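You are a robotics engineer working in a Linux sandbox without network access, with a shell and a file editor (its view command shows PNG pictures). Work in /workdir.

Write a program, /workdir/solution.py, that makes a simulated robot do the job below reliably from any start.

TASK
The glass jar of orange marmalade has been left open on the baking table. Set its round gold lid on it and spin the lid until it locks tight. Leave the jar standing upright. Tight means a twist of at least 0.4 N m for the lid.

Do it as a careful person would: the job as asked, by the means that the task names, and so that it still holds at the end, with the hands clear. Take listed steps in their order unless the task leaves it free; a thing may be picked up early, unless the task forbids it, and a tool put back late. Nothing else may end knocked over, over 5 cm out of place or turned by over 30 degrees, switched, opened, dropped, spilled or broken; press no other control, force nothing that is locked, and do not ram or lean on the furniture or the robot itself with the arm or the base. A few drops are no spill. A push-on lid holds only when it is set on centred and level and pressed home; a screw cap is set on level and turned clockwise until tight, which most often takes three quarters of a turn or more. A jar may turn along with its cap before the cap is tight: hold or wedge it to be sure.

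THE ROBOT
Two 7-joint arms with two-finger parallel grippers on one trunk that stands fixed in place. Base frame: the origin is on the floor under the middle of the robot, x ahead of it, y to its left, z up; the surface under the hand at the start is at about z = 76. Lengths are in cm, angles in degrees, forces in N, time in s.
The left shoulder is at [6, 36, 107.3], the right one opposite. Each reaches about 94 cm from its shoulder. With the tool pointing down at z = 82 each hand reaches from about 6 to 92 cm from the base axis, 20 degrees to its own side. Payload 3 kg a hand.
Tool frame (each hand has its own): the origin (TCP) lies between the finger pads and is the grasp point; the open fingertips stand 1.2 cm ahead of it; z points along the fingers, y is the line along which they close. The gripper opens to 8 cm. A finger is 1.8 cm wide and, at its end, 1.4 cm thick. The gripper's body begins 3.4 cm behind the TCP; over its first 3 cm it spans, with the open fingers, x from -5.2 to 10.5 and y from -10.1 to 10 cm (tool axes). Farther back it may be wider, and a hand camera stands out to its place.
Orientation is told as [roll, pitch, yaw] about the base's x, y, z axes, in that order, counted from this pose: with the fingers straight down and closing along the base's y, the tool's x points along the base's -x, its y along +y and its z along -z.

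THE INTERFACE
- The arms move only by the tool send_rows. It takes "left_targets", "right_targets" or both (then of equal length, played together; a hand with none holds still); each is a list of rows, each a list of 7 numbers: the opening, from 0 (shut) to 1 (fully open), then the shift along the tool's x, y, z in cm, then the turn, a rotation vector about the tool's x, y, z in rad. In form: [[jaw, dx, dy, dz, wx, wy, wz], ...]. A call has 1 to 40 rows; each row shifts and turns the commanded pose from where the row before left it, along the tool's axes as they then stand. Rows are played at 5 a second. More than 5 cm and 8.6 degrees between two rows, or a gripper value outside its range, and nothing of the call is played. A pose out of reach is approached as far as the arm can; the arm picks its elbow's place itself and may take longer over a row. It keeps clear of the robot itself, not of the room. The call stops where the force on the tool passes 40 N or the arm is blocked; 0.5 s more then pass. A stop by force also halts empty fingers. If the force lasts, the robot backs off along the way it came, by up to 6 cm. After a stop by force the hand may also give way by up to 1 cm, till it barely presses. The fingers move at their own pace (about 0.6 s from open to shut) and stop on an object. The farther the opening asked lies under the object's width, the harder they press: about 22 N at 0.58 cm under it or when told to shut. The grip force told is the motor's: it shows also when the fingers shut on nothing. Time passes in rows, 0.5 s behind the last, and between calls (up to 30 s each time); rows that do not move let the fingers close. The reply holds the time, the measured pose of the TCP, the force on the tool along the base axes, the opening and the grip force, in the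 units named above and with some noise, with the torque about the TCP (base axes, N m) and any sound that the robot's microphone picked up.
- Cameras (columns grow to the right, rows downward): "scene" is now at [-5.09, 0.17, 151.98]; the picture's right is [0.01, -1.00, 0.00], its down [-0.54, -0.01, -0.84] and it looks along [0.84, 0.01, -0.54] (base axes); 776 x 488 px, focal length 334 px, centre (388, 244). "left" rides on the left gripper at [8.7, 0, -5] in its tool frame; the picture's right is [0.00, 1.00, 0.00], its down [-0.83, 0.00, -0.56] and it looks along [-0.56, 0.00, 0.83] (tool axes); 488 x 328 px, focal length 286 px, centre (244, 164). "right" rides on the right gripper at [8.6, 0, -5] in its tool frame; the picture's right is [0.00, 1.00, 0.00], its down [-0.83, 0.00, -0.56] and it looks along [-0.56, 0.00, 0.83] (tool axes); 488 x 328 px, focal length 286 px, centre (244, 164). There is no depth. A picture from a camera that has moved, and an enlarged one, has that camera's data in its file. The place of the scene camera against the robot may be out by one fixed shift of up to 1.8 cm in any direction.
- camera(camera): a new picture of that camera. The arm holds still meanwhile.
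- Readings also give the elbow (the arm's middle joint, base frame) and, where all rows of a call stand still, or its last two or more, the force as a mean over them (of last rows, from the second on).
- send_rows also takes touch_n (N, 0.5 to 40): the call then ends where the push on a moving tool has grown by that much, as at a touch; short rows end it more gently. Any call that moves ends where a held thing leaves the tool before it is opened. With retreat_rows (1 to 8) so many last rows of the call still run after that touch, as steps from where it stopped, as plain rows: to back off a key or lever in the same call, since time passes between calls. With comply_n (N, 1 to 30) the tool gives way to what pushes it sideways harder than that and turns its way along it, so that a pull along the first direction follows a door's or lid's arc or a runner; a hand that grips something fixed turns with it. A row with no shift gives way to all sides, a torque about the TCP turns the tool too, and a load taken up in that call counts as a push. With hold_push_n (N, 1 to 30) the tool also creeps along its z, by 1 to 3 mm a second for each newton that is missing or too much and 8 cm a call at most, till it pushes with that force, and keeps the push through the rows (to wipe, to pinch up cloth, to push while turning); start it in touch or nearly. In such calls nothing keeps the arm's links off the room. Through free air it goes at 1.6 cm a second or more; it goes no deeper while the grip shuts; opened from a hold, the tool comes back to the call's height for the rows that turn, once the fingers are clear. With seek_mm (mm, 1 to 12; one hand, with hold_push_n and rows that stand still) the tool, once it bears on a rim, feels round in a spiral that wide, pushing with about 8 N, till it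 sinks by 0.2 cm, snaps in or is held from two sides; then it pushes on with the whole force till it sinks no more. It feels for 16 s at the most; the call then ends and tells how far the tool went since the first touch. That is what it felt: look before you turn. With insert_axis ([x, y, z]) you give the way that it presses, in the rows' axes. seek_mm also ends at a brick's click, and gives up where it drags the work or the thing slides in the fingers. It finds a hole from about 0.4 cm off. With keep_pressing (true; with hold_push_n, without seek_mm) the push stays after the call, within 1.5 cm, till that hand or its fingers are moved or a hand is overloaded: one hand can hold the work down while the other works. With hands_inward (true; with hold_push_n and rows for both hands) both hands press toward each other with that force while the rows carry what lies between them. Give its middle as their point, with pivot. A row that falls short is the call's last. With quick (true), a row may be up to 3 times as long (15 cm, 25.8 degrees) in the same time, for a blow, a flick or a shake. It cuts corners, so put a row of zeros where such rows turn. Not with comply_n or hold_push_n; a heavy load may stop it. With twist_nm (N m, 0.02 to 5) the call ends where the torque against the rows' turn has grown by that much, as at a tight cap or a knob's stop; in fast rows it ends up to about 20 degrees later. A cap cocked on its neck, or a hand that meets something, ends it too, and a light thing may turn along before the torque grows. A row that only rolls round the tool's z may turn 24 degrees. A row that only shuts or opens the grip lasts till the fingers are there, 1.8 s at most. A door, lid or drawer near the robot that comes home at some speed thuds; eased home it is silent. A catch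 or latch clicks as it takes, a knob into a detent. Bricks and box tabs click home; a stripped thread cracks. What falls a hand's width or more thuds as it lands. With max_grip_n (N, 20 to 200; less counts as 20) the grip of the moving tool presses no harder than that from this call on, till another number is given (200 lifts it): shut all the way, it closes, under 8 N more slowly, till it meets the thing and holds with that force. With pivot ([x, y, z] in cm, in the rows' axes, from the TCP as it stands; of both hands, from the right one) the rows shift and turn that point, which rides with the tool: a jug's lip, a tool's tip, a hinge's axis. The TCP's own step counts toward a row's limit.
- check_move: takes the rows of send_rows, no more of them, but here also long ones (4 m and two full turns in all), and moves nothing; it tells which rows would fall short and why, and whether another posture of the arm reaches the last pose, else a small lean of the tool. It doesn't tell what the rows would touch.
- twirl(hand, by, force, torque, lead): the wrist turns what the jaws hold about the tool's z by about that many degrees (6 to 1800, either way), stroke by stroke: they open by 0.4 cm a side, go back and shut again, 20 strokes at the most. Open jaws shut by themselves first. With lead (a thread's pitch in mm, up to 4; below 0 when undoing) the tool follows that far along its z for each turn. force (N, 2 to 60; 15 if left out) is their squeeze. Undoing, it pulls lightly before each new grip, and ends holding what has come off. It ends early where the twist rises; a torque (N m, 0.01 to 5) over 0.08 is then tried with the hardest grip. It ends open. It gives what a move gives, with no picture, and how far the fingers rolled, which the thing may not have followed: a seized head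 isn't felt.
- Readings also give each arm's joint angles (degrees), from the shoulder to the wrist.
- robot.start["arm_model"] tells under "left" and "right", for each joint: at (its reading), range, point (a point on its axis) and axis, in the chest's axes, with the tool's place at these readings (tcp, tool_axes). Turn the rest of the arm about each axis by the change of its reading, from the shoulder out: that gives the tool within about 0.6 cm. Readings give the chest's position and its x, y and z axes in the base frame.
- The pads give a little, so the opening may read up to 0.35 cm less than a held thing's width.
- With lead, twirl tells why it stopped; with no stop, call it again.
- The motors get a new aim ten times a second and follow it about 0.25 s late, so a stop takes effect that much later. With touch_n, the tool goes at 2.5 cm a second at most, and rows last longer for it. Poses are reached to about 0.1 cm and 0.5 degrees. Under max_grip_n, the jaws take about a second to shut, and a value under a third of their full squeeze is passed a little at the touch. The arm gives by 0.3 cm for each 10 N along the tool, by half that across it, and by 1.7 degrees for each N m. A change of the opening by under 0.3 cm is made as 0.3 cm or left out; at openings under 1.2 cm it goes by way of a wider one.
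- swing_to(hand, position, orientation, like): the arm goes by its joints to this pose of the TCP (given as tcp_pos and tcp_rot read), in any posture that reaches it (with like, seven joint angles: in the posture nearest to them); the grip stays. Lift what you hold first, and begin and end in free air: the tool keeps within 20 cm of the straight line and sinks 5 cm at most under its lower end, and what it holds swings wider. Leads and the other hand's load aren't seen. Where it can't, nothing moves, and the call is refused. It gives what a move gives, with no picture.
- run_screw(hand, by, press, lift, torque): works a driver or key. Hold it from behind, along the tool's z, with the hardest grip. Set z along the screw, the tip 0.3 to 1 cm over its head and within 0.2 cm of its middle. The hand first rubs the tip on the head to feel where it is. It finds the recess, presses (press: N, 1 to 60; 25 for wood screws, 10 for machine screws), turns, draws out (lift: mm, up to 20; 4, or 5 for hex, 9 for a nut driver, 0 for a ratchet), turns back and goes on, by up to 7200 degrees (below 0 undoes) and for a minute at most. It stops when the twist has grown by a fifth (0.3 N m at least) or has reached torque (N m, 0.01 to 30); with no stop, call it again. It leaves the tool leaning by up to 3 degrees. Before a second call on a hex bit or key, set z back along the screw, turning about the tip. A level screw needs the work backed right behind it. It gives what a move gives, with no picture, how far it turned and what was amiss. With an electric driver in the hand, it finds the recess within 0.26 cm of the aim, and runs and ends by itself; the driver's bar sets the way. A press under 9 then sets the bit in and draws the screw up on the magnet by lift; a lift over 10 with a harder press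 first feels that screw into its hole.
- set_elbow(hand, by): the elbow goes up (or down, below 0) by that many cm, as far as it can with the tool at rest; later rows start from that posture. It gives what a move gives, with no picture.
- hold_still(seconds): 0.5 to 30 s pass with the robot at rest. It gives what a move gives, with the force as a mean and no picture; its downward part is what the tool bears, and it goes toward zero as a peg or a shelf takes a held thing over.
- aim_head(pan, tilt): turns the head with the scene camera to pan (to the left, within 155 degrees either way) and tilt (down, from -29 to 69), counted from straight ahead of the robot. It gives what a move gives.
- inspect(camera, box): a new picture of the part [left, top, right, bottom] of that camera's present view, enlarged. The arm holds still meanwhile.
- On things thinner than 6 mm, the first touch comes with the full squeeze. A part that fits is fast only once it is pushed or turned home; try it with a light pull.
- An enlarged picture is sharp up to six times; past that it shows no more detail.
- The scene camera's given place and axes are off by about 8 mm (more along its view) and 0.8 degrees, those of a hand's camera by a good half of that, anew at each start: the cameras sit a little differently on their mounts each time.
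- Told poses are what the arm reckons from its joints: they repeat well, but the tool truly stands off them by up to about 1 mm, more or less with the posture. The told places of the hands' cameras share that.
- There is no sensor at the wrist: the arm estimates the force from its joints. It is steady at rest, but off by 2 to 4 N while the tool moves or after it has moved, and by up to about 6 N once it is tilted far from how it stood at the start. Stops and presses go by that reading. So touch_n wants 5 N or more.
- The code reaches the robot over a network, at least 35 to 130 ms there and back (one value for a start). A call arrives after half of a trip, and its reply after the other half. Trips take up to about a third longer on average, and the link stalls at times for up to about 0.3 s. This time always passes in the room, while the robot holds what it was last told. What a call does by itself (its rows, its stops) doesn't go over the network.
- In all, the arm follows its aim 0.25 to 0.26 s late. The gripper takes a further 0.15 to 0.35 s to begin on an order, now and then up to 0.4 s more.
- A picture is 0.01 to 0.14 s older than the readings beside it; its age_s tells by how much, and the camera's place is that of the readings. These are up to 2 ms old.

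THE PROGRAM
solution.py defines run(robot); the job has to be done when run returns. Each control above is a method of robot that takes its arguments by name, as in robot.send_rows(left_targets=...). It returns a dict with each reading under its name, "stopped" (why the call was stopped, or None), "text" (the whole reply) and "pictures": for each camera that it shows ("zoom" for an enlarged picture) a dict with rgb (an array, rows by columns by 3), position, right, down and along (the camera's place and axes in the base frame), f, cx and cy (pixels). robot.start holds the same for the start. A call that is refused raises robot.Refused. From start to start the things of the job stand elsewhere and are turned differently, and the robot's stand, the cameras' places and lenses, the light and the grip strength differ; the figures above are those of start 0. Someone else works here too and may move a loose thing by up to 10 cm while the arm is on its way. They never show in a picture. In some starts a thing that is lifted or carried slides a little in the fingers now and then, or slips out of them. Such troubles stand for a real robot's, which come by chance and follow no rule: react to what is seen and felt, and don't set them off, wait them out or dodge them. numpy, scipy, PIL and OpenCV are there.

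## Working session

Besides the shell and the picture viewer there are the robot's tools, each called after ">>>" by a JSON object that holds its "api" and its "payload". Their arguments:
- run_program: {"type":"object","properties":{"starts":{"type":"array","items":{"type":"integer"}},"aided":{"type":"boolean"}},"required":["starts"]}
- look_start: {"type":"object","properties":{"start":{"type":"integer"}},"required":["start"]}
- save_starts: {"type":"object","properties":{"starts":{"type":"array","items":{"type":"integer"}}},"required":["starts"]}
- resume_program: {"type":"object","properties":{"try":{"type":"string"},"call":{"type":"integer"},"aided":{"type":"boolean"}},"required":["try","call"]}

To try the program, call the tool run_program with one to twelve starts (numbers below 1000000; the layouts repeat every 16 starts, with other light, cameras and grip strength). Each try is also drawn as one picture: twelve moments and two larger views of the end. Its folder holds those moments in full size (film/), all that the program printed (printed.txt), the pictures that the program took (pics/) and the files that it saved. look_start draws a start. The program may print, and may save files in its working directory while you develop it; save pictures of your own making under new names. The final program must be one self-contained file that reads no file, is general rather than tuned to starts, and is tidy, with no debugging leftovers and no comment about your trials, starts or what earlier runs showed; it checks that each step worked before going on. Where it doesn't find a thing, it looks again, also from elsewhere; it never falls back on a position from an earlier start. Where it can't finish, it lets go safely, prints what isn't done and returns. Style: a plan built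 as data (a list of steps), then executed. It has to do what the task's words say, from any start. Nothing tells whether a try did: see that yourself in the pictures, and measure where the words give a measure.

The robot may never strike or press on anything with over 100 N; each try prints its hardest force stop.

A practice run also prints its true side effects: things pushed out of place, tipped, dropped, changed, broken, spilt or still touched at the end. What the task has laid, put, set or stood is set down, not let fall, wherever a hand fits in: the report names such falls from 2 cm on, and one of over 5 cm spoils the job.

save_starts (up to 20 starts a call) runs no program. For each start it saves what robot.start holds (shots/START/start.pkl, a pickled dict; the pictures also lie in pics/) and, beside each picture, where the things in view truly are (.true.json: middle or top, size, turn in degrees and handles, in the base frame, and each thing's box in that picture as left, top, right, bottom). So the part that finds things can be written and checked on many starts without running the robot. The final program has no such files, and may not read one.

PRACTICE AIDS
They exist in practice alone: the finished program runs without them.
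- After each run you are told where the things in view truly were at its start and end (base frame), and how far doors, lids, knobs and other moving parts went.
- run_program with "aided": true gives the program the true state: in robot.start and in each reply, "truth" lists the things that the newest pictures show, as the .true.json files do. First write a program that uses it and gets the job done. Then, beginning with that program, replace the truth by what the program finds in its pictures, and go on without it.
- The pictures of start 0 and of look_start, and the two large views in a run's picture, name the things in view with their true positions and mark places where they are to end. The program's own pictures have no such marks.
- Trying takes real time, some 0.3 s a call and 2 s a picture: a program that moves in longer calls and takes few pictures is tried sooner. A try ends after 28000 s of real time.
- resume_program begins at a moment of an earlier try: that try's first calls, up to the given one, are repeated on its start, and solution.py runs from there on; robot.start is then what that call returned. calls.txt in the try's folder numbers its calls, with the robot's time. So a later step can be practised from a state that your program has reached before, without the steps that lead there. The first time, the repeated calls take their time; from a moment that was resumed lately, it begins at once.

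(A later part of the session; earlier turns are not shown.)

View /workdir/mine/t.png

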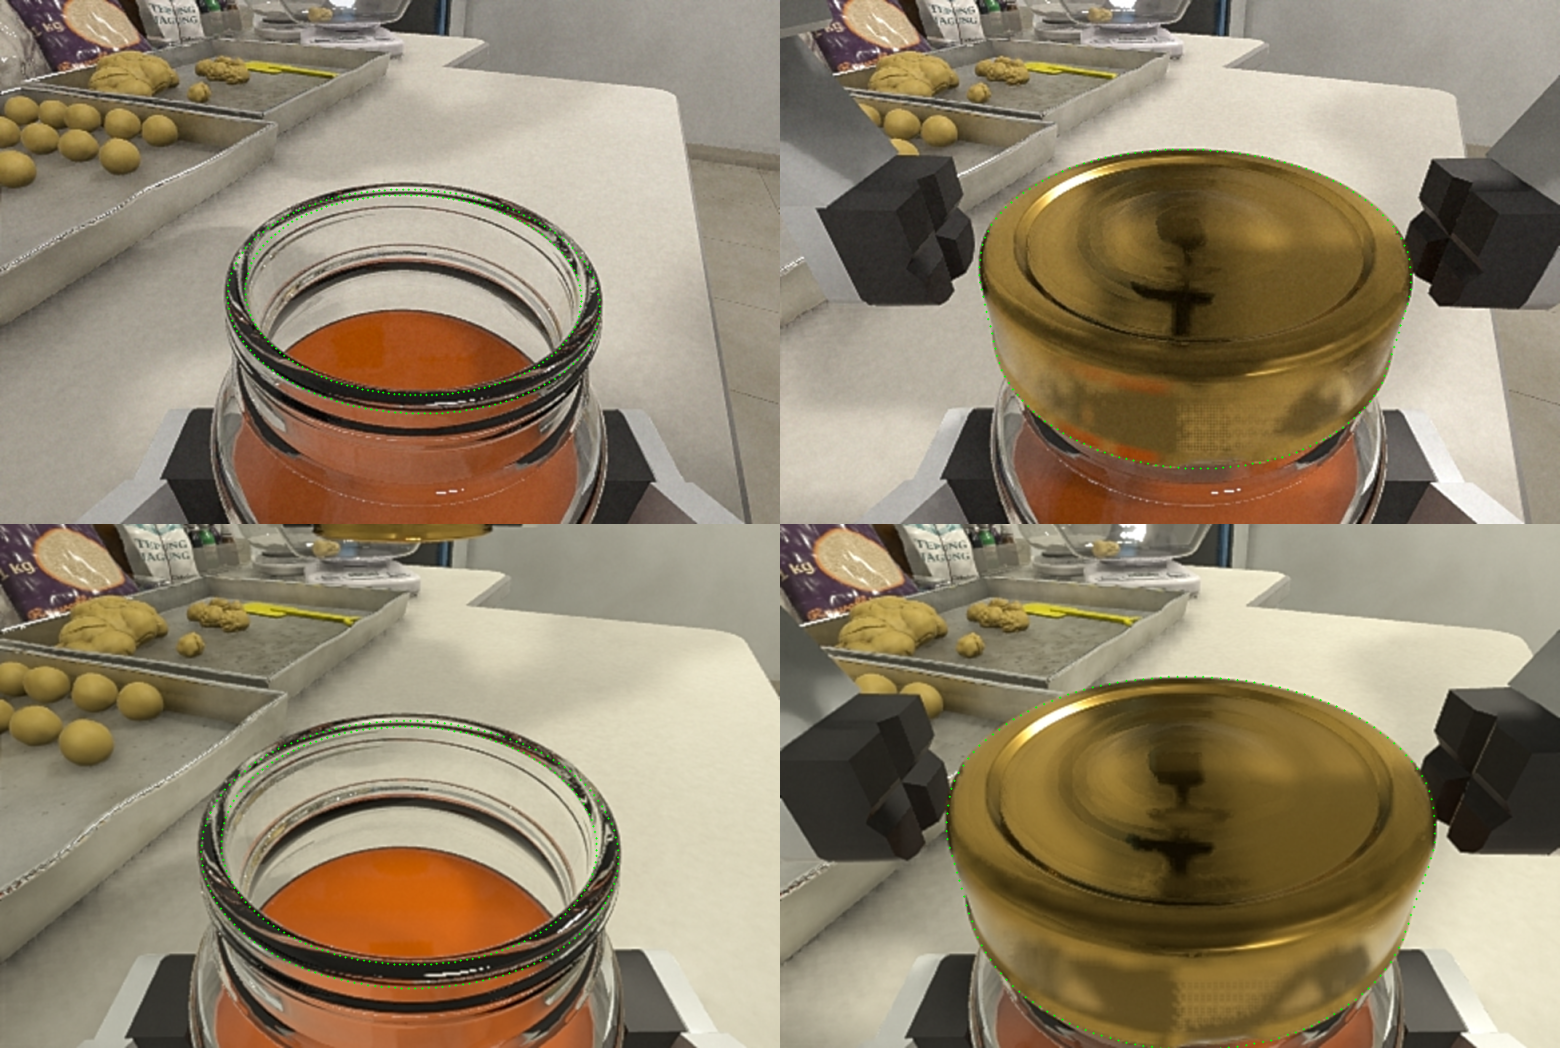

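```bash
cd /workdir && cat -n prog.py | sed -n 1,420p
```

```text
     1	"""Close the marmalade jar: the left hand steadies it, the right hand screws the lid on.
     2	
     3	Lengths are in cm, angles in degrees, and places in the base frame unless said otherwise.
     4	"""
     5	from collections import namedtuple
     6	from itertools import product
     7	
     8	import cv2
     9	import numpy as np
    10	from scipy.ndimage import map_coordinates
    11	from scipy.optimize import minimize
    12	from scipy.spatial.transform import Rotation
    13	
    14	UP = np.array([0.0, 0.0, 1.0])
    15	FINGERS_DOWN = np.diag([-1.0, 1.0, -1.0])
    16	TABLE_Z = 76.0
    17	JAR_RADIUS, JAR_HEIGHT = 3.6, 10.3
    18	LID_RADIUS, LID_HEIGHT = 3.05, 1.4
    19	
    20	RIGHT_SHOULDER = np.array([6.0, -36.0, 107.3])
    21	WORKING_REACH = 76.0
    22	TRAVEL_Z = 104.0
    23	LOOKOUTS = {"left": [(54, 24), (46, 30), (62, 14)], "right": [(54, -16), (46, -8), (62, -24)]}
    24	
    25	JAR_HEADING = -65.0
    26	JAR_GRIP_Z = TABLE_Z + 5.6
    27	JAR_GRIP_SHORT = 0.7
    28	LID_GRIP_ABOVE = 0.8
    29	SEAT_YAW = JAR_HEADING + 180
    30	HALF_STROKE = 50.0
    31	TIGHT_NM = 0.9
    32	
    33	HAND_BOXES = np.array([
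    34	    [-1.9, 1.9, -10.4, 10.6, -11.5, -3.4],
    35	    [-5.3, -2.7, -1.7, 1.7, -8.2, -4.3],
    36	    [3.0, 11.1, -1.3, 1.3, -9.8, -4.7],
    37	    [-4.5, 4.5, -4.5, 4.5, -26.0, -9.5],
    38	    [-1.1, 1.1, 4.0, 6.7, -3.4, 1.2],
    39	    [-1.1, 1.1, -6.7, -4.0, -3.4, 1.2],
    40	])
    41	PAD_EDGE = np.array([
    42	    [0.82, 4.98, -0.5], [0.79, 4.98, 1.08], [0.79, 3.94, 1.08], [0.52, 3.9, 1.11],
    43	    [0.33, 3.93, 0.99], [-0.02, 3.87, 1.07], [-0.57, 3.92, 0.99], [-0.88, 4.01, 0.64],
    44	    [-0.79, 4.12, 0.36], [-0.82, 4.0, 0.13], [-0.8, 3.96, -0.5],
    45	])
    46	
    47	
    48	class Setback(Exception):
    49	    """A step did not work."""
    50	
    51	
    52	# ---------------------------------------------------------------- geometry
    53	
    54	def length(vector):
    55	    return float(np.linalg.norm(vector))
    56	
    57	
    58	def at_height(point, z):
    59	    return np.array([point[0], point[1], z], float)
    60	
    61	
    62	def level(vector):
    63	    return at_height(vector, 0.0)
    64	
    65	
    66	def bearing(angle):
    67	    return np.array([np.cos(np.radians(angle)), np.sin(np.radians(angle)), 0.0])
    68	
    69	
    70	def turned(rotation_vector):
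    71	    return Rotation.from_rotvec(rotation_vector, degrees=True).as_matrix()
    72	
    73	
    74	def pointing_down(yaw):
    75	    return turned(UP * yaw) @ FINGERS_DOWN
    76	
    77	
    78	def pointing_level(heading):
    79	    ahead = bearing(heading)
    80	    return np.column_stack([UP, np.cross(ahead, UP), ahead])
    81	
    82	
    83	def round_body(profile, step=4):
    84	    """Points on an upright round body, from its (radius, height) pairs."""
    85	    ring = np.array([bearing(angle) for angle in range(0, 360, step)])
    86	    return np.vstack([radius * ring + height * UP for radius, height in profile])
    87	
    88	
    89	def hand_points(position, axes):
    90	    """Points that fill a hand at this pose."""
    91	    spans = [[np.linspace(low, high, int((high - low) / 1.5) + 2) for low, high in box.reshape(3, 2)]
    92	             for box in HAND_BOXES]
    93	    return np.array([point for span in spans for point in product(*span)]) @ axes.T + position
    94	
    95	
    96	def clearance(position, axes, points):
    97	    """The least distance from a hand at this pose to any of the points."""
    98	    local = (points - position) @ axes
    99	    outside = np.maximum(HAND_BOXES[:, None, 0::2] - local, local - HAND_BOXES[:, None, 1::2])
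   100	    return np.linalg.norm(np.maximum(outside, 0), axis=2).min()
   101	
   102	
   103	# ---------------------------------------------------------------- vision
   104	
   105	Thing = namedtuple("Thing", "name colour shape z least_match")
   106	JAR = Thing("jar", "orange", round_body([(3.27, 0.29), (3.05, 6.43), (2.13, 6.97)]), TABLE_Z, 0.25)
   107	LID = Thing("lid", "gold", round_body([(2.97, -0.66), (2.92, 0.45), (2.87, 0.6), (2.75, 0.69)]),
   108	            TABLE_Z + LID_HEIGHT / 2, 0.5)
   109	RIM_OUTSIDE, RIM_INSIDE = round_body([(2.72, 0)]), round_body([(2.48, 0)])
   110	JAR_BODY = round_body([(JAR_RADIUS, z) for z in np.linspace(0, JAR_HEIGHT, 11)], 15)
   111	SEARCH_GRID = np.array(list(product(np.arange(40, 92, 0.8), np.arange(-36, 48, 0.8), [0])))
   112	
   113	
   114	def ramp(values, start, end):
   115	    return np.clip((values - start) / (end - start), 0, 1)
   116	
   117	
   118	def sample(image, pixels):
   119	    return map_coordinates(image, [pixels[:, 1], pixels[:, 0]], order=1, cval=np.nan)
   120	
   121	
   122	def edge_along(corners, count):
   123	    """Evenly spaced pixels on a clockwise path, and the outward normals there."""
   124	    sides = np.diff(corners, axis=0)
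   125	    lengths = np.maximum(np.linalg.norm(sides, axis=1), 1e-9)
   126	    ends = np.cumsum(lengths)
   127	    way = (np.arange(count) + 0.5) / count * ends[-1]
   128	    side = np.searchsorted(ends, way)
   129	    along = sides[side] / lengths[side, None]
   130	    return corners[side + 1] - along * (ends[side] - way)[:, None], along[:, ::-1] * [1, -1]
   131	
   132	
   133	def joined(*edges):
   134	    return [np.vstack(part) for part in zip(*edges)]
   135	
   136	
   137	def contrast(image, edge, reach):
   138	    """From -1 to 1 for each edge pixel: is the image higher inside? NaN off the picture."""
   139	    pixels, normals = edge
   140	    return np.tanh(sample(image, pixels - reach * normals) - sample(image, pixels + reach * normals))
   141	
   142	
   143	def fit_edge(image, edge_of, guess, units, reaches):
   144	    """Vary the parameters of edge_of, coarse to fine, until the edge lies on one in the image.
   145	
   146	    A unit is the change of a parameter that moves the edge by about a pixel.
   147	    Returns the parameters and how well the edge then matches, from 0 to 1.
   148	    """
   149	    best, units = np.array(guess, float), np.array(units, float)
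   150	    for reach in reaches:
   151	        soft = cv2.GaussianBlur(image, (0, 0), 0.7 * reach)
   152	        simplex = np.vstack([np.zeros(len(best)), reach * np.eye(len(best))])
   153	        found = minimize(lambda step: -np.nansum(contrast(soft, edge_of(best + step * units), reach)),
   154	                         simplex[0], method="Nelder-Mead",
   155	                         options={"initial_simplex": simplex, "xatol": 0.05 * reach, "fatol": 0.1})
   156	        best = best + found.x * units
   157	    steps = contrast(soft, edge_of(best), reach)
   158	    return best, np.nansum(steps) / max(np.isfinite(steps).sum(), 0.7 * len(steps))
   159	
   160	
   161	def best_fit(image, edge_of, guesses, units, reaches):
   162	    """fit_edge from the few guesses that match best as they are."""
   163	    soft = cv2.GaussianBlur(image, (0, 0), 0.5 * reaches[0])
   164	    ranked = sorted(guesses, key=lambda guess: -np.nansum(contrast(soft, edge_of(guess), reaches[0])))
   165	    return max((fit_edge(image, edge_of, guess, units, reaches) for guess in ranked[:4]),
   166	               key=lambda fit: fit[1])
   167	
   168	
   169	def camera_pose(picture):
   170	    axes = np.column_stack([picture["right"], picture["down"], picture["along"]])
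   171	    return np.array(picture["position"], float), axes
   172	
   173	
   174	class View:
   175	    """A picture, its camera's pose, and how gold, orange, yellow and dark each pixel is."""
   176	
   177	    def __init__(self, picture, origin, axes):
   178	        self.origin, self.axes, self.focal = origin, axes, picture["f"]
   179	        self.centre = np.array([picture["cx"], picture["cy"]]) - 0.5
   180	        rgb = picture["rgb"].astype(np.float32)
   181	        pixels = rgb[::4, ::4].reshape(-1, 3)
   182	        top = pixels.max(axis=1)
   183	        pale = pixels[(top > 90) & (top < 250) & (pixels.min(axis=1) > 0.7 * top)]
   184	        white = np.median(pale, axis=0) if len(pale) > 50 else np.full(3, 150, np.float32)
   185	        red, green, blue = np.moveaxis(rgb / white + 0.025, 2, 0)
   186	        saturation = (red - blue) / red
   187	        hue = (green - blue) / np.maximum(red - blue, 0.01)
   188	        self.gold = 2 * ramp(saturation, 0.12, 0.6) * ramp(hue, 0.4, 0.58)
   189	        self.orange = 2 * ramp(saturation, 0.25, 0.65) * ramp(hue, 0.55, 0.42)
   190	        self.yellow = 8 * (green - blue - 0.3 * (red - blue))
   191	        self.dark = -1.7 * np.log(rgb.mean(axis=2) + 12)
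   192	
   193	    def project(self, points):
   194	        local = (points - self.origin) @ self.axes
   195	        return self.centre + self.focal * local[:, :2] / np.maximum(local[:, 2:], 0.3)
   196	
   197	    def outline(self, points, count=160):
   198	        hull = cv2.convexHull(self.project(points).astype(np.float32))[:, 0].astype(float)
   199	        return edge_along(np.vstack([hull, hull[:1]]), count)
   200	
   201	    def pixel_size(self, point):
   202	        return max((point - self.origin) @ self.axes[:, 2], 3.0) / self.focal
   203	
   204	    def find(self, thing):
   205	        """Where the thing stands on the table, or None if it is not in the picture."""
   206	        image = getattr(self, thing.colour)
   207	        places = SEARCH_GRID + thing.z * UP
   208	        places = places[sample(cv2.blur(image, (15, 15)), self.project(places + thing.shape.mean(axis=0))) > 0.3]
   209	        if len(places) == 0:
   210	            return None
   211	        soft = cv2.GaussianBlur(image, (0, 0), 1.5)
   212	        rough = np.array([np.nansum(contrast(soft, self.outline(thing.shape[::3] + place, 40),
   213	                                             0.7 / self.pixel_size(place))) for place in places])
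   214	        fits = []
   215	        while len(places) and len(fits) < 3:
   216	            place = places[np.argmax(rough)]
   217	            unit = self.pixel_size(place)
   218	            fits.append(fit_edge(image, lambda xy: self.outline(thing.shape + at_height(xy, thing.z)),
   219	                                 place[:2], [unit, unit], [max(0.6 / unit, 3), 3, 1.5]))
   220	            elsewhere = np.linalg.norm(places - place, axis=1) > 2
   221	            places, rough = places[elsewhere], rough[elsewhere]
   222	        xy, match = max(fits, key=lambda fit: fit[1])
   223	        self.match = match
   224	        return at_height(xy, thing.z) if match > thing.least_match else None
   225	
   226	    def measure_rim(self, near):
   227	        """The middle of the jar's mouth, which shows as a dark ring, or None."""
   228	        def ring(shift):
   229	            middle = near + self.axes @ shift
   230	            pixels, normals = self.outline(RIM_INSIDE + middle, 120)
   231	            return joined(self.outline(RIM_OUTSIDE + middle), (pixels, -normals))
   232	
   233	        guesses = product(np.arange(-0.6, 0.7, 0.15), np.arange(-0.6, 0.7, 0.15), np.arange(-0.9, 1, 0.3))
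   234	        shift, match = best_fit(self.dark, ring, guesses, self.pixel_size(near) * np.array([1, 1, 2]), [4, 2.5, 1.5])
   235	        self.match = match
   236	        return near + self.axes @ shift if match > 0.3 else None
   237	
   238	    def measure_lid(self, near):
   239	        """The middle of a lid close to the camera and its tilt, or None."""
   240	        def edge(pose):
   241	            tilt = turned(level(pose[3:])) if len(pose) > 3 else np.eye(3)
   242	            return self.outline(LID.shape @ tilt.T + near + self.axes @ pose[:3])
   243	
   244	        units = self.pixel_size(near) * np.array([1, 1, 2, 25, 25])
   245	        shift, _ = fit_edge(self.gold, edge, [0, 0, 0], units[:3], [24, 12, 6])
   246	        pose, _ = fit_edge(self.gold, edge, [*shift, 0, 0], units, [6, 4])
   247	        pose, match = fit_edge(self.yellow, edge, pose, units, [3, 1.5, 1.5])
   248	        self.match = match
   249	        return (near + self.axes @ pose[:3], length(pose[3:])) if match > 0.25 else None
   250	
   251	    def correct_by_pads(self):
   252	        """With the pose given in the tool frame: shift and roll it until the open pads match."""
   253	        origin, axes = self.origin, self.axes
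   254	
   255	        def pads(error):
   256	            self.origin, self.axes = origin + axes @ error[:3], axes @ turned(UP * error[3])
   257	            return joined(edge_along(self.project(PAD_EDGE[::-1]), 70),
   258	                          edge_along(self.project(PAD_EDGE * [1, -1, 1]), 70))
   259	
   260	        across = np.arange(-1.2, 1.3, 0.24)
   261	        guesses = product(across, across, np.arange(-2.8, 2.9, 0.4), [0])
   262	        error, match = best_fit(self.dark, pads, map(np.array, guesses), [0.03, 0.03, 0.06, 0.35], [5, 2.5, 1.5])
   263	        pads(error)
   264	        self.match = match
   265	        return match > 0.72
   266	
   267	
   268	# ---------------------------------------------------------------- the robot
   269	
   270	class Hand:
   271	    """One gripper with its camera."""
   272	
   273	    def __init__(self, robot, name, readings):
   274	        self.robot, self.name, self.readings = robot, name, readings
   275	        self.aim, self.aim_axes = self.position, self.axes
   276	        self.jaw = 1.0
   277	        self.mount = None
   278	
   279	    def read(self, what):
   280	        return self.readings[f"{self.name}_{what}"]
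   281	
   282	    @property
   283	    def position(self):
   284	        return np.array(self.read("tcp_pos"), float)
   285	
   286	    @property
   287	    def axes(self):
   288	        return Rotation.from_euler("xyz", self.read("tcp_rot"), degrees=True).as_matrix() @ FINGERS_DOWN
   289	
   290	    def holds(self, radius):
   291	        return self.jaw == 0 and abs(self.read("finger_gap") - 2 * radius) < 0.5
   292	
   293	    def rows(self, shift, turn, step, turn_step):
   294	        """Rows for a shift along the base's axes and a turn about the tool's."""
   295	        count = max(1, int(np.ceil(length(shift) / step)), int(np.ceil(length(turn) / turn_step)))
   296	        shift, turn = self.aim_axes.T @ shift / count, np.array(turn, float) / count
   297	        return [[self.jaw, *(turned(i * turn).T @ shift).tolist(), *np.radians(turn).tolist()]
   298	                for i in range(count)]
   299	
   300	    def move_by(self, shift=(0, 0, 0), turn=(0, 0, 0), step=3.5, turn_step=8.0, **limits):
   301	        """Move in a straight line; tells whether the move was stopped on the way."""
   302	        rows = self.rows(shift, turn, step, turn_step)
   303	        for first in range(0, len(rows), 40):
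   304	            self.readings.update(self.robot.send_rows(**{f"{self.name}_targets": rows[first:first + 40]}, **limits))
   305	            if self.readings["stopped"]:
   306	                self.aim, self.aim_axes = self.position, self.axes
   307	                return True
   308	        self.aim, self.aim_axes = self.aim + shift, self.aim_axes @ turned(turn)
   309	        return False
   310	
   311	    def move_to(self, position, axes=None, within=0.5, **options):
   312	        """Move through free air, and make sure of getting there."""
   313	        axes = self.aim_axes if axes is None else axes
   314	        for _ in range(3):
   315	            turn = Rotation.from_matrix(self.aim_axes.T @ axes).as_rotvec(degrees=True)
   316	            if self.move_by(position - self.aim, turn, **options):
   317	                raise Setback(f"the {self.name} hand was stopped: {self.readings['stopped']}")
   318	            self.aim, self.aim_axes = self.position, self.axes
   319	            if length(position - self.position) < within:
   320	                return
   321	        if length(position - self.position) > 0.5:
   322	            raise Setback(f"the {self.name} hand does not reach {np.round(position, 1)}")
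   323	
   324	    def grip(self, jaw):
   325	        self.jaw = jaw
   326	        self.move_by()
   327	
   328	    def picture(self):
   329	        return self.robot.camera(camera=self.name)["pictures"][self.name]
   330	
   331	    def look(self):
   332	        origin, axes = self.mount
   333	        return View(self.picture(), self.position + self.axes @ origin, self.axes @ axes)
   334	
   335	    def calibrate(self):
   336	        """Find the camera's true mount from where it shows the open finger pads."""
   337	        picture = self.picture()
   338	        origin, axes = camera_pose(picture)
   339	        view = View(picture, (origin - self.position) @ self.axes, self.axes.T @ axes)
   340	        if view.correct_by_pads():
   341	            self.mount = view.origin, view.axes
   342	
   343	
   344	def lid_grip_yaw(lid, jar, left_axes):
   345	    """A yaw at which the right hand can go down to the lid past the held jar, or None."""
   346	    left_position = at_height(jar - JAR_GRIP_SHORT * left_axes[:, 2], JAR_GRIP_Z)
   347	    points = np.vstack([JAR_BODY + jar, hand_points(left_position, left_axes)])
   348	    points = points[np.linalg.norm((points - lid)[:, :2], axis=1) < 15]
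   349	    if len(points) == 0:
   350	        return SEAT_YAW
   351	    room = {yaw: min(clearance(lid + rise * UP, pointing_down(yaw), points) for rise in (LID_GRIP_ABOVE, 4, 8, 12))
   352	            for yaw in range(-50, 176, 5)}
   353	    yaw = max(room, key=lambda yaw: min(room[yaw], 2.5) - 0.002 * abs(yaw - SEAT_YAW))
   354	    return yaw if room[yaw] > 0.8 else None
   355	
   356	
   357	class Job:
   358	    """The steps of the job, and what is known between them."""
   359	
   360	    def __init__(self, robot):
   361	        self.robot = robot
   362	        readings = dict(robot.start)
   363	        self.left, self.right = Hand(robot, "left", readings), Hand(robot, "right", readings)
   364	        self.jar = self.lid = self.rim = self.jar_home = None
   365	        self.ahead = bearing(JAR_HEADING)
   366	
   367	    def survey(self):
   368	        self.jar = self.lid = None
   369	        for places in zip(LOOKOUTS["left"], LOOKOUTS["right"]):
   370	            for hand, place in zip((self.left, self.right), places):
   371	                hand.move_to(at_height(place, TRAVEL_Z + 2), pointing_down(0))
   372	            for hand in (self.left, self.right):
   373	                if hand.mount is None:
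   374	                    hand.calibrate()
   375	            if self.left.mount is None or self.right.mount is None:
   376	                continue
   377	            views = [self.left.look(), self.right.look()]
   378	            self.jar = next((p for p in (v.find(JAR) for v in views) if p is not None), self.jar)
   379	            self.lid = next((p for p in (v.find(LID) for v in views[::-1]) if p is not None), self.lid)
   380	            if self.jar is not None and self.lid is not None:
   381	                return
   382	        raise Setback("the jar and the lid are not both to be seen")
   383	
   384	    def hold_jar(self):
   385	        left, axes = self.left, pointing_level(JAR_HEADING)
   386	        left.move_to(at_height(self.jar - 14 * self.ahead, TRAVEL_Z), axes)
   387	        for back, z in ((14, TABLE_Z + 17), (13, TABLE_Z + 7), (7, JAR_GRIP_Z)):
   388	            left.move_to(at_height(self.jar - back * self.ahead, z), axes)
   389	            seen = left.look().find(JAR)
   390	            if seen is None or length(seen - self.jar) > 2:
   391	                raise Setback("the jar is not where it was")
   392	            self.jar = seen
   393	        left.move_to(at_height(self.jar - 6 * self.ahead, JAR_GRIP_Z), axes, within=0.15)
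   394	        self.close_on_jar()
   395	        if self.jar_home is None:
   396	            self.jar_home = self.jar
   397	
   398	    def close_on_jar(self):
   399	        left = self.left
   400	        for _ in range(3):
   401	            left.move_to(at_height(self.jar - JAR_GRIP_SHORT * self.ahead, JAR_GRIP_Z), pointing_level(JAR_HEADING),
   402	                         within=0.15, step=1, touch_n=8)
   403	            left.grip(0)
   404	            if not left.holds(JAR_RADIUS):
   405	                break
   406	            self.see_rim()
   407	            if abs((self.jar - left.position) @ self.ahead - JAR_GRIP_SHORT) < 0.25:
   408	                return
   409	            left.grip(1)
   410	        raise Setback("the left hand has no good hold of the jar")
   411	
   412	    def see_rim(self):
   413	        near = at_height(self.left.position + JAR_GRIP_SHORT * self.ahead, TABLE_Z + JAR_HEIGHT)
   414	        self.rim = self.left.look().measure_rim(near)
   415	        if self.rim is None:
   416	            raise Setback("the jar's mouth is not to be seen")
   417	        self.jar = at_height(self.rim, TABLE_Z)
   418	
   419	    def carry_jar(self, place):
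   420	        left = self.left
```

```bash
cd /workdir && cat -n prog.py | sed -n '421,900p'; cat dev.py; cat summ.py; cat t4.py; cat data.py; ls runs | tail -60
```

```text
   421	        left.move_by(0.7 * UP, step=0.4)
   422	        left.move_to(left.position + level(place - self.jar), step=1.2)
   423	        left.move_by((JAR_GRIP_Z - left.position[2]) * UP, step=0.3, touch_n=10)
   424	        if not left.holds(JAR_RADIUS):
   425	            raise Setback("the jar slipped")
   426	        self.jar = place
   427	
   428	    def bring_jar(self):
   429	        def suits(spot):
   430	            path = np.linspace(self.jar, spot, 20)
   431	            return (length(level(spot - RIGHT_SHOULDER)) < WORKING_REACH
   432	                    and np.linalg.norm((path - self.lid)[:, :2], axis=1).min() > min(8.5, length(level(self.jar - self.lid)) - 0.1)
   433	                    and lid_grip_yaw(self.lid, spot, self.left.axes) is not None)
   434	
   435	        if suits(self.jar):
   436	            return
   437	        spots = [np.array([x, y, TABLE_Z]) for x in range(62, 71, 2) for y in range(-10, 20)]
   438	        spot = next(filter(suits, sorted(spots, key=lambda spot: length(spot - self.jar))), None)
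   439	        if spot is None:
   440	            raise Setback("there is no place for the jar that both hands reach")
   441	        self.carry_jar(spot)
   442	        self.left.grip(1)
   443	        self.close_on_jar()
   444	
   445	    def pick_lid(self):
   446	        right = self.right
   447	        yaw = lid_grip_yaw(self.lid, self.jar, self.left.axes)
   448	        if yaw is None:
   449	            raise Setback("the lid lies too near the jar")
   450	        axes = pointing_down(yaw)
   451	        for back, z in ((6, TABLE_Z + 21), (0, TABLE_Z + 6)):
   452	            right.move_to(at_height(self.lid - back * bearing(yaw), TABLE_Z + 21), axes)
   453	            right.move_to(at_height(self.lid - back * bearing(yaw), z), axes)
   454	            seen = right.look().find(LID)
   455	            if seen is None or length(seen - self.lid) > 1.5:
   456	                raise Setback("the lid is not where it was")
   457	            self.lid = seen
   458	        right.move_to(self.lid + 4 * UP, axes)
   459	        right.move_to(self.lid + LID_GRIP_ABOVE * UP, axes, step=1, touch_n=8)
   460	        right.grip(0)
   461	        if not right.holds(LID_RADIUS):
   462	            raise Setback("the right hand missed the lid")
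   463	        right.move_to(at_height(self.lid, self.rim[2] + 3.7), step=2)
   464	        self.check_lid_held()
   465	
   466	    def check_lid_held(self):
   467	        if not self.right.holds(LID_RADIUS):
   468	            raise Setback("the lid slipped out of the fingers")
   469	
   470	    def seat_lid(self):
   471	        right, left = self.right, self.left
   472	        self.see_rim()
   473	        right.look()
   474	        right.move_to(self.rim + 3.7 * UP, pointing_down(SEAT_YAW), step=2)
   475	        self.check_lid_held()
   476	        right.look()
   477	        right.move_to(self.rim + 2.2 * UP, pointing_down(SEAT_YAW), step=1, touch_n=8)
   478	        for _ in range(6):
   479	            self.check_lid_held()
   480	            seen = left.look().measure_lid(right.position - LID_GRIP_ABOVE * UP)
   481	            if seen is None:
   482	                raise Setback("the lid is not to be seen over the jar")
   483	            miss = self.rim + 1.0 * UP - seen[0]
   484	            print("miss", miss.round(2), round(seen[1], 1))
   485	            if length(level(miss)) < 0.05 and abs(miss[2]) < 0.2:
   486	                break
   487	            right.move_by(miss, step=0.5)
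   488	        right.move_by(-1.3 * UP, step=0.15, touch_n=6)
   489	        seen = left.look().measure_lid(right.position - LID_GRIP_ABOVE * UP)
   490	        print("seat", seen and ((seen[0] - self.rim).round(2), round(seen[1], 1)))
   491	        if seen is None or seen[0][2] - self.rim[2] > 0.35:
   492	            raise Setback("the lid does not go onto the neck")
   493	        right.grip(0.92)
   494	        seen = left.look().measure_lid(self.rim)
   495	        print("free", seen and ((seen[0] - self.rim).round(2), round(seen[1], 1)))
   496	
   497	    def regrip_lid(self, yaw, sunk):
   498	        self.right.grip(0.92)
   499	        self.right.move_to(self.rim + (LID_GRIP_ABOVE - sunk) * UP, pointing_down(yaw), within=0.15)
   500	        idle = self.twist()
   501	        self.right.grip(0)
   502	        if not self.right.holds(LID_RADIUS):
   503	            raise Setback("the right hand missed the lid on the jar")
   504	        return idle
   505	
   506	    def twist(self):
   507	        return (self.right.read("ft_torque")[2] - self.left.read("ft_torque")[2]) / 2
   508	
   509	    def spin_lid(self):
   510	        for stroke in range(5):
   511	            self.regrip_lid(SEAT_YAW + HALF_STROKE, min(0.1 * stroke, 0.3))
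   512	            if self.right.move_by(-0.1 * UP, 2 * HALF_STROKE * UP, turn_step=4, twist_nm=0.5):
   513	                return
   514	        raise Setback("the lid turns without getting tighter")
   515	
   516	    def tighten_lid(self):
   517	        idle = self.regrip_lid(SEAT_YAW + 25, 0.2)
   518	        twists = []
   519	        while len(twists) < 18 and max(twists, default=0) < TIGHT_NM:
   520	            self.right.move_by(turn=2 * UP, turn_step=1)
   521	            twists.append(self.twist() - idle)
   522	        print("twists", np.round(twists, 2))
   523	        self.right.grip(1)
   524	        self.right.move_to(self.rim + 11 * UP)
   525	        seen = self.left.look().measure_lid(self.rim - 0.4 * UP)
   526	        print("closed", seen and ((seen[0] - self.rim).round(2), round(seen[1], 1)))
   527	
   528	    def return_jar(self):
   529	        if length(self.jar - self.jar_home) > 1:
   530	            self.right.move_to(at_height(LOOKOUTS["right"][0], TRAVEL_Z), pointing_down(60))
   531	            self.carry_jar(self.jar_home)
   532	
   533	    def let_go(self):
   534	        right, left = self.right, self.left
   535	        if right.holds(LID_RADIUS) and self.lid is not None:
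   536	            right.move_to(at_height(right.position, TABLE_Z + 14), step=2)
   537	            right.move_to(at_height(self.lid, TABLE_Z + 14), step=2)
   538	            right.move_by((self.lid[2] + LID_GRIP_ABOVE - right.position[2]) * UP, step=1, touch_n=8)
   539	        right.grip(1)
   540	        right.move_by(max(TRAVEL_Z - right.position[2], 0) * UP)
   541	        right.move_to(at_height(LOOKOUTS["right"][0], TRAVEL_Z + 2), pointing_down(0))
   542	        left.grip(1)
   543	        if left.position[2] < TABLE_Z + 15:
   544	            left.move_by(-9 * self.ahead, step=1.5)
   545	        left.move_by(max(TRAVEL_Z - left.position[2], 0) * UP)
   546	
   547	
   548	Step = namedtuple("Step", "goal action")
   549	PLAN = [
   550	    Step("find the jar and the lid", Job.survey),
   551	    Step("take hold of the jar", Job.hold_jar),
   552	    Step("stand the jar where both hands reach it", Job.bring_jar),
   553	    Step("pick up the lid", Job.pick_lid),
   554	    Step("set the lid on the jar", Job.seat_lid),
   555	    Step("spin the lid down", Job.spin_lid),
   556	    Step("tighten the lid", Job.tighten_lid),
   557	    Step("stand the jar back in its place", Job.return_jar),
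   558	    Step("take the hands clear", Job.let_go),
   559	]
   560	
   561	
   562	def run(robot):
   563	    job = Job(robot)
   564	    for _ in range(4):
   565	        try:
   566	            for step in PLAN:
   567	                step.action(job)
   568	            print("Done.")
   569	            return
   570	        except Setback as setback:
   571	            print(f"Setback: could not {step.goal}: {setback}")
   572	            job.let_go()


# ---- development wrapper
import pickle as _p, contextlib as _c, traceback as _t, sys as _s
_run = run
class _Spy:
    def __init__(s, r):
        s.r = r; s.start = r.start; s.Refused = r.Refused; s.log = []; s.last = r.start; s.known = {}; s.note(r.start)
    def note(s, rep):
        seen = {it['name']: it for it in rep.get('truth') or [] if it['name'] in ('lid', 'jam jar')}
        s.known.update(seen); return seen
    def __getattr__(s, name):
        def call(**k):
            rep = getattr(s.r, name)(**k)
            f = _s._getframe(1); st = []
            while f: st.append(f.f_code.co_name); f = f.f_back
            where = '/'.join(n for n in st[::-1] if hasattr(Job, n) and n[0] != '_')
            if name == 'camera':
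                seen = s.note(rep); cam = k['camera']; job = _JOB[0]
                s.log.append(dict(tag=where, cam=cam, pic=rep['pictures'][cam], rep={a: b for a, b in s.last.items() if a not in ('pictures', 'truth', 'arm_model')}, truth=seen, known=dict(s.known), mount=getattr(job, cam).mount if cam != 'scene' else None, rim=job.rim))
                print('#', len(s.log) - 1, where, cam, [(a, v['centre'], v['yaw'], v['tilt']) for a, v in seen.items()])
            elif name == 'send_rows':
                s.last = rep; h = 'left' if 'left_targets' in k else 'right'
                odd = [l for l in rep['text'].split('\n') if ':' not in l or 'reach' in l or 'sound' in l]
                print(f"t={rep['t']}", where, h, rep[h + '_tcp_pos'], rep[h + '_tcp_rot'], 'F', rep[h + '_wrist_force'], 'gap', rep[h + '_finger_gap'], rep[h + '_grip_force'], '!! %s' % odd if odd else '', 'STOP ' + rep['stopped'][:110] if rep['stopped'] else '')
            return rep
        return call
_JOB = []
_init = Job.__init__
def _spy_init(self, *a): _JOB[:] = [self]; _init(self, *a)
Job.__init__ = _spy_init
def run(robot):
    spy = _Spy(robot)
    with open('trace.txt', 'w') as f, _c.redirect_stdout(f):
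        try: _run(spy)
        except Exception: print('ERR', _t.format_exc()[-600:].replace('\n', ' | '))
        finally: _p.dump(spy.log, open('log.pkl', 'wb'))
    print(''.join(l[:300] for l in open('trace.txt') if l.startswith(('Setback', 'ERR', 'Done', 'Not done', 'Could not'))))
import sys,glob,re
for d in sorted(glob.glob(sys.argv[1]),key=lambda d:(d.split('_')[0],int(d.split('start')[1]))):
    t=open(d+'/trace.txt').read().replace('\n ',' ')
    o=[]
    for l in t.split('\n'):
        if l.startswith(('miss','seat','free','closed','twists','Setback','held')): o.append(re.sub(r'\s+',' ',re.sub(r'array|[(),]','',l)).replace('[ ','[').replace('0.','.'))
    g=re.findall(r'pick_lid right.* gap (5\.\d+|6\.\d+) ([\d.]+)',t)
    snd=[l[l.index('!!'):][:90] for l in t.split('\n') if '!!' in l]
    print(d[5:],'grip',g[:1],' '.join(o),snd)
from data import *; import prog as P, time, collections
from prog import *
from vis import rot_of
def V(e):
    cam=e['cam']; r=e['rep']; pos,rot=np.array(r[cam+'_tcp_pos']),rot_of(r[cam+'_tcp_rot']); return View(e['pic'],pos+rot@e['mount'][0],rot@e['mount'][1])
H=np.array([bearing(-65),bearing(25),UP])
if __name__=='__main__':
  L=logs(('runs/014_*','runs/015_*','runs/016_start2002'))
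  ims=[]
  for k in L:
    o=[]
    for e in L[k]:
        if e['tag'].endswith('see_rim'):
            v=V(e); near=at_height(np.array(e['rep']['left_tcp_pos'])+.7*bearing(-65),86.3); p=v.measure_rim(near)
            T=at_height(e['known']['jam jar']['centre'],86.3) if e['known'] else near
            o.append('%s %.2f'%((H@(p-T)).round(2),v.match))
    print(k,*o)
    if k[-2:] in('19','02'):
        im=v.__dict__; img=cv2.resize(e['pic']['rgb'],None,fx=2,fy=2)
        ee=[e for e in L[k] if e['tag']=='seat_lid/see_rim'][-1]; img=cv2.resize(ee['pic']['rgb'],None,fx=2,fy=2,interpolation=cv2.INTER_CUBIC)
        for q in np.vstack([v.outline(RIM_OUTSIDE+p)[0],v.outline(RIM_INSIDE+p)[0]]): cv2.circle(img,tuple(np.round(q*2+.5).astype(int)),1,(0,255,0),-1)
        ims.append(img)
        ee=[e for e in L[k] if e['tag']=='seat_lid' and e['cam']=='left'][-1]; v=V(ee); c,t=v.measure_lid(p); print('lid',H@(c-T),t)
        img=cv2.resize(ee['pic']['rgb'],None,fx=2,fy=2,interpolation=cv2.INTER_CUBIC)
        for q in v.outline(LID.shape+c)[0]: cv2.circle(img,tuple(np.round(q*2+.5).astype(int)),1,(0,255,0),-1)
        ims.append(img)
  sheet(ims,2,.8)
import pickle,glob,numpy as np,cv2
def logs(pat=('runs/010_*','runs/011_*')):
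    return {d[5:]:pickle.load(open(d+'/log.pkl','rb')) for p in pat for d in sorted(glob.glob(p))}
def sheet(ims,cols,sc,out='mine/t.png',names=None):
    o=[]
    for k,i in enumerate(ims):
        c=cv2.resize(np.ascontiguousarray(i[...,::-1]),(int(ims[0].shape[1]*sc),int(ims[0].shape[0]*sc)),interpolation=cv2.INTER_AREA if sc<1 else cv2.INTER_CUBIC)
        if names: cv2.putText(c,str(names[k]),(3,12),0,0.4,(0,0,255),1)
        o.append(c)
    while len(o)%cols: o.append(o[0]*0)
    cv2.imwrite(out,np.vstack([np.hstack(o[i:i+cols]) for i in range(0,len(o),cols)]))
def mounts(L):
    from vis import View,rot_of,calibrate
    C=pickle.load(open('mine/C.pkl','rb')); out={}
    for k in L:
        kk=[c[0] for c in C if c[0].split('start')[1]==k.split('start')[1]][0]
        base=pickle.load(open('runs/'+kk+'/log.pkl','rb')) if kk not in L else L[kk]
        for cam,tag in(('left','jar2'),('right','lid2')):
            e=[e for e in base if e['tag']==tag][-1]; r=e['rep']; v=View(e['pic'],C[kk,cam]); pos,rot=np.array(r[cam+'_tcp_pos']),rot_of(r[cam+'_tcp_rot'])
            out[k,cam]=((v.origin-pos)@rot,rot.T@v.axes)
    return out
def view_of(e,M,k):
    from vis import View,rot_of
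    v=View(e['pic']); cam=e['cam']
    if cam!='scene':
        r=e['rep']; pos,rot=np.array(r[cam+'_tcp_pos']),rot_of(r[cam+'_tcp_rot']); v.origin=pos+rot@M[k,cam][0]; v.axes=rot@M[k,cam][1]
    return v
002_start3
003_start3
004_start10
005_start0
006_start0
007_start0
008_start0
009_start10
010_start1
010_start2
010_start6
011_start0
011_start11
011_start12
011_start13
011_start14
011_start15
011_start3
011_start4
011_start5
011_start7
011_start8
011_start9
012_start12
013_start12
014_start16
014_start17
014_start18
014_start19
015_start20
015_start21
015_start22
015_start23
015_start24
015_start25
015_start26
015_start27
015_start28
015_start29
015_start30
015_start31
016_start1001
016_start10011
016_start11012
016_start12016
016_start2002
016_start3003
016_start4004
016_start5005
016_start6006
016_start7007
016_start8008
016_start9010
```

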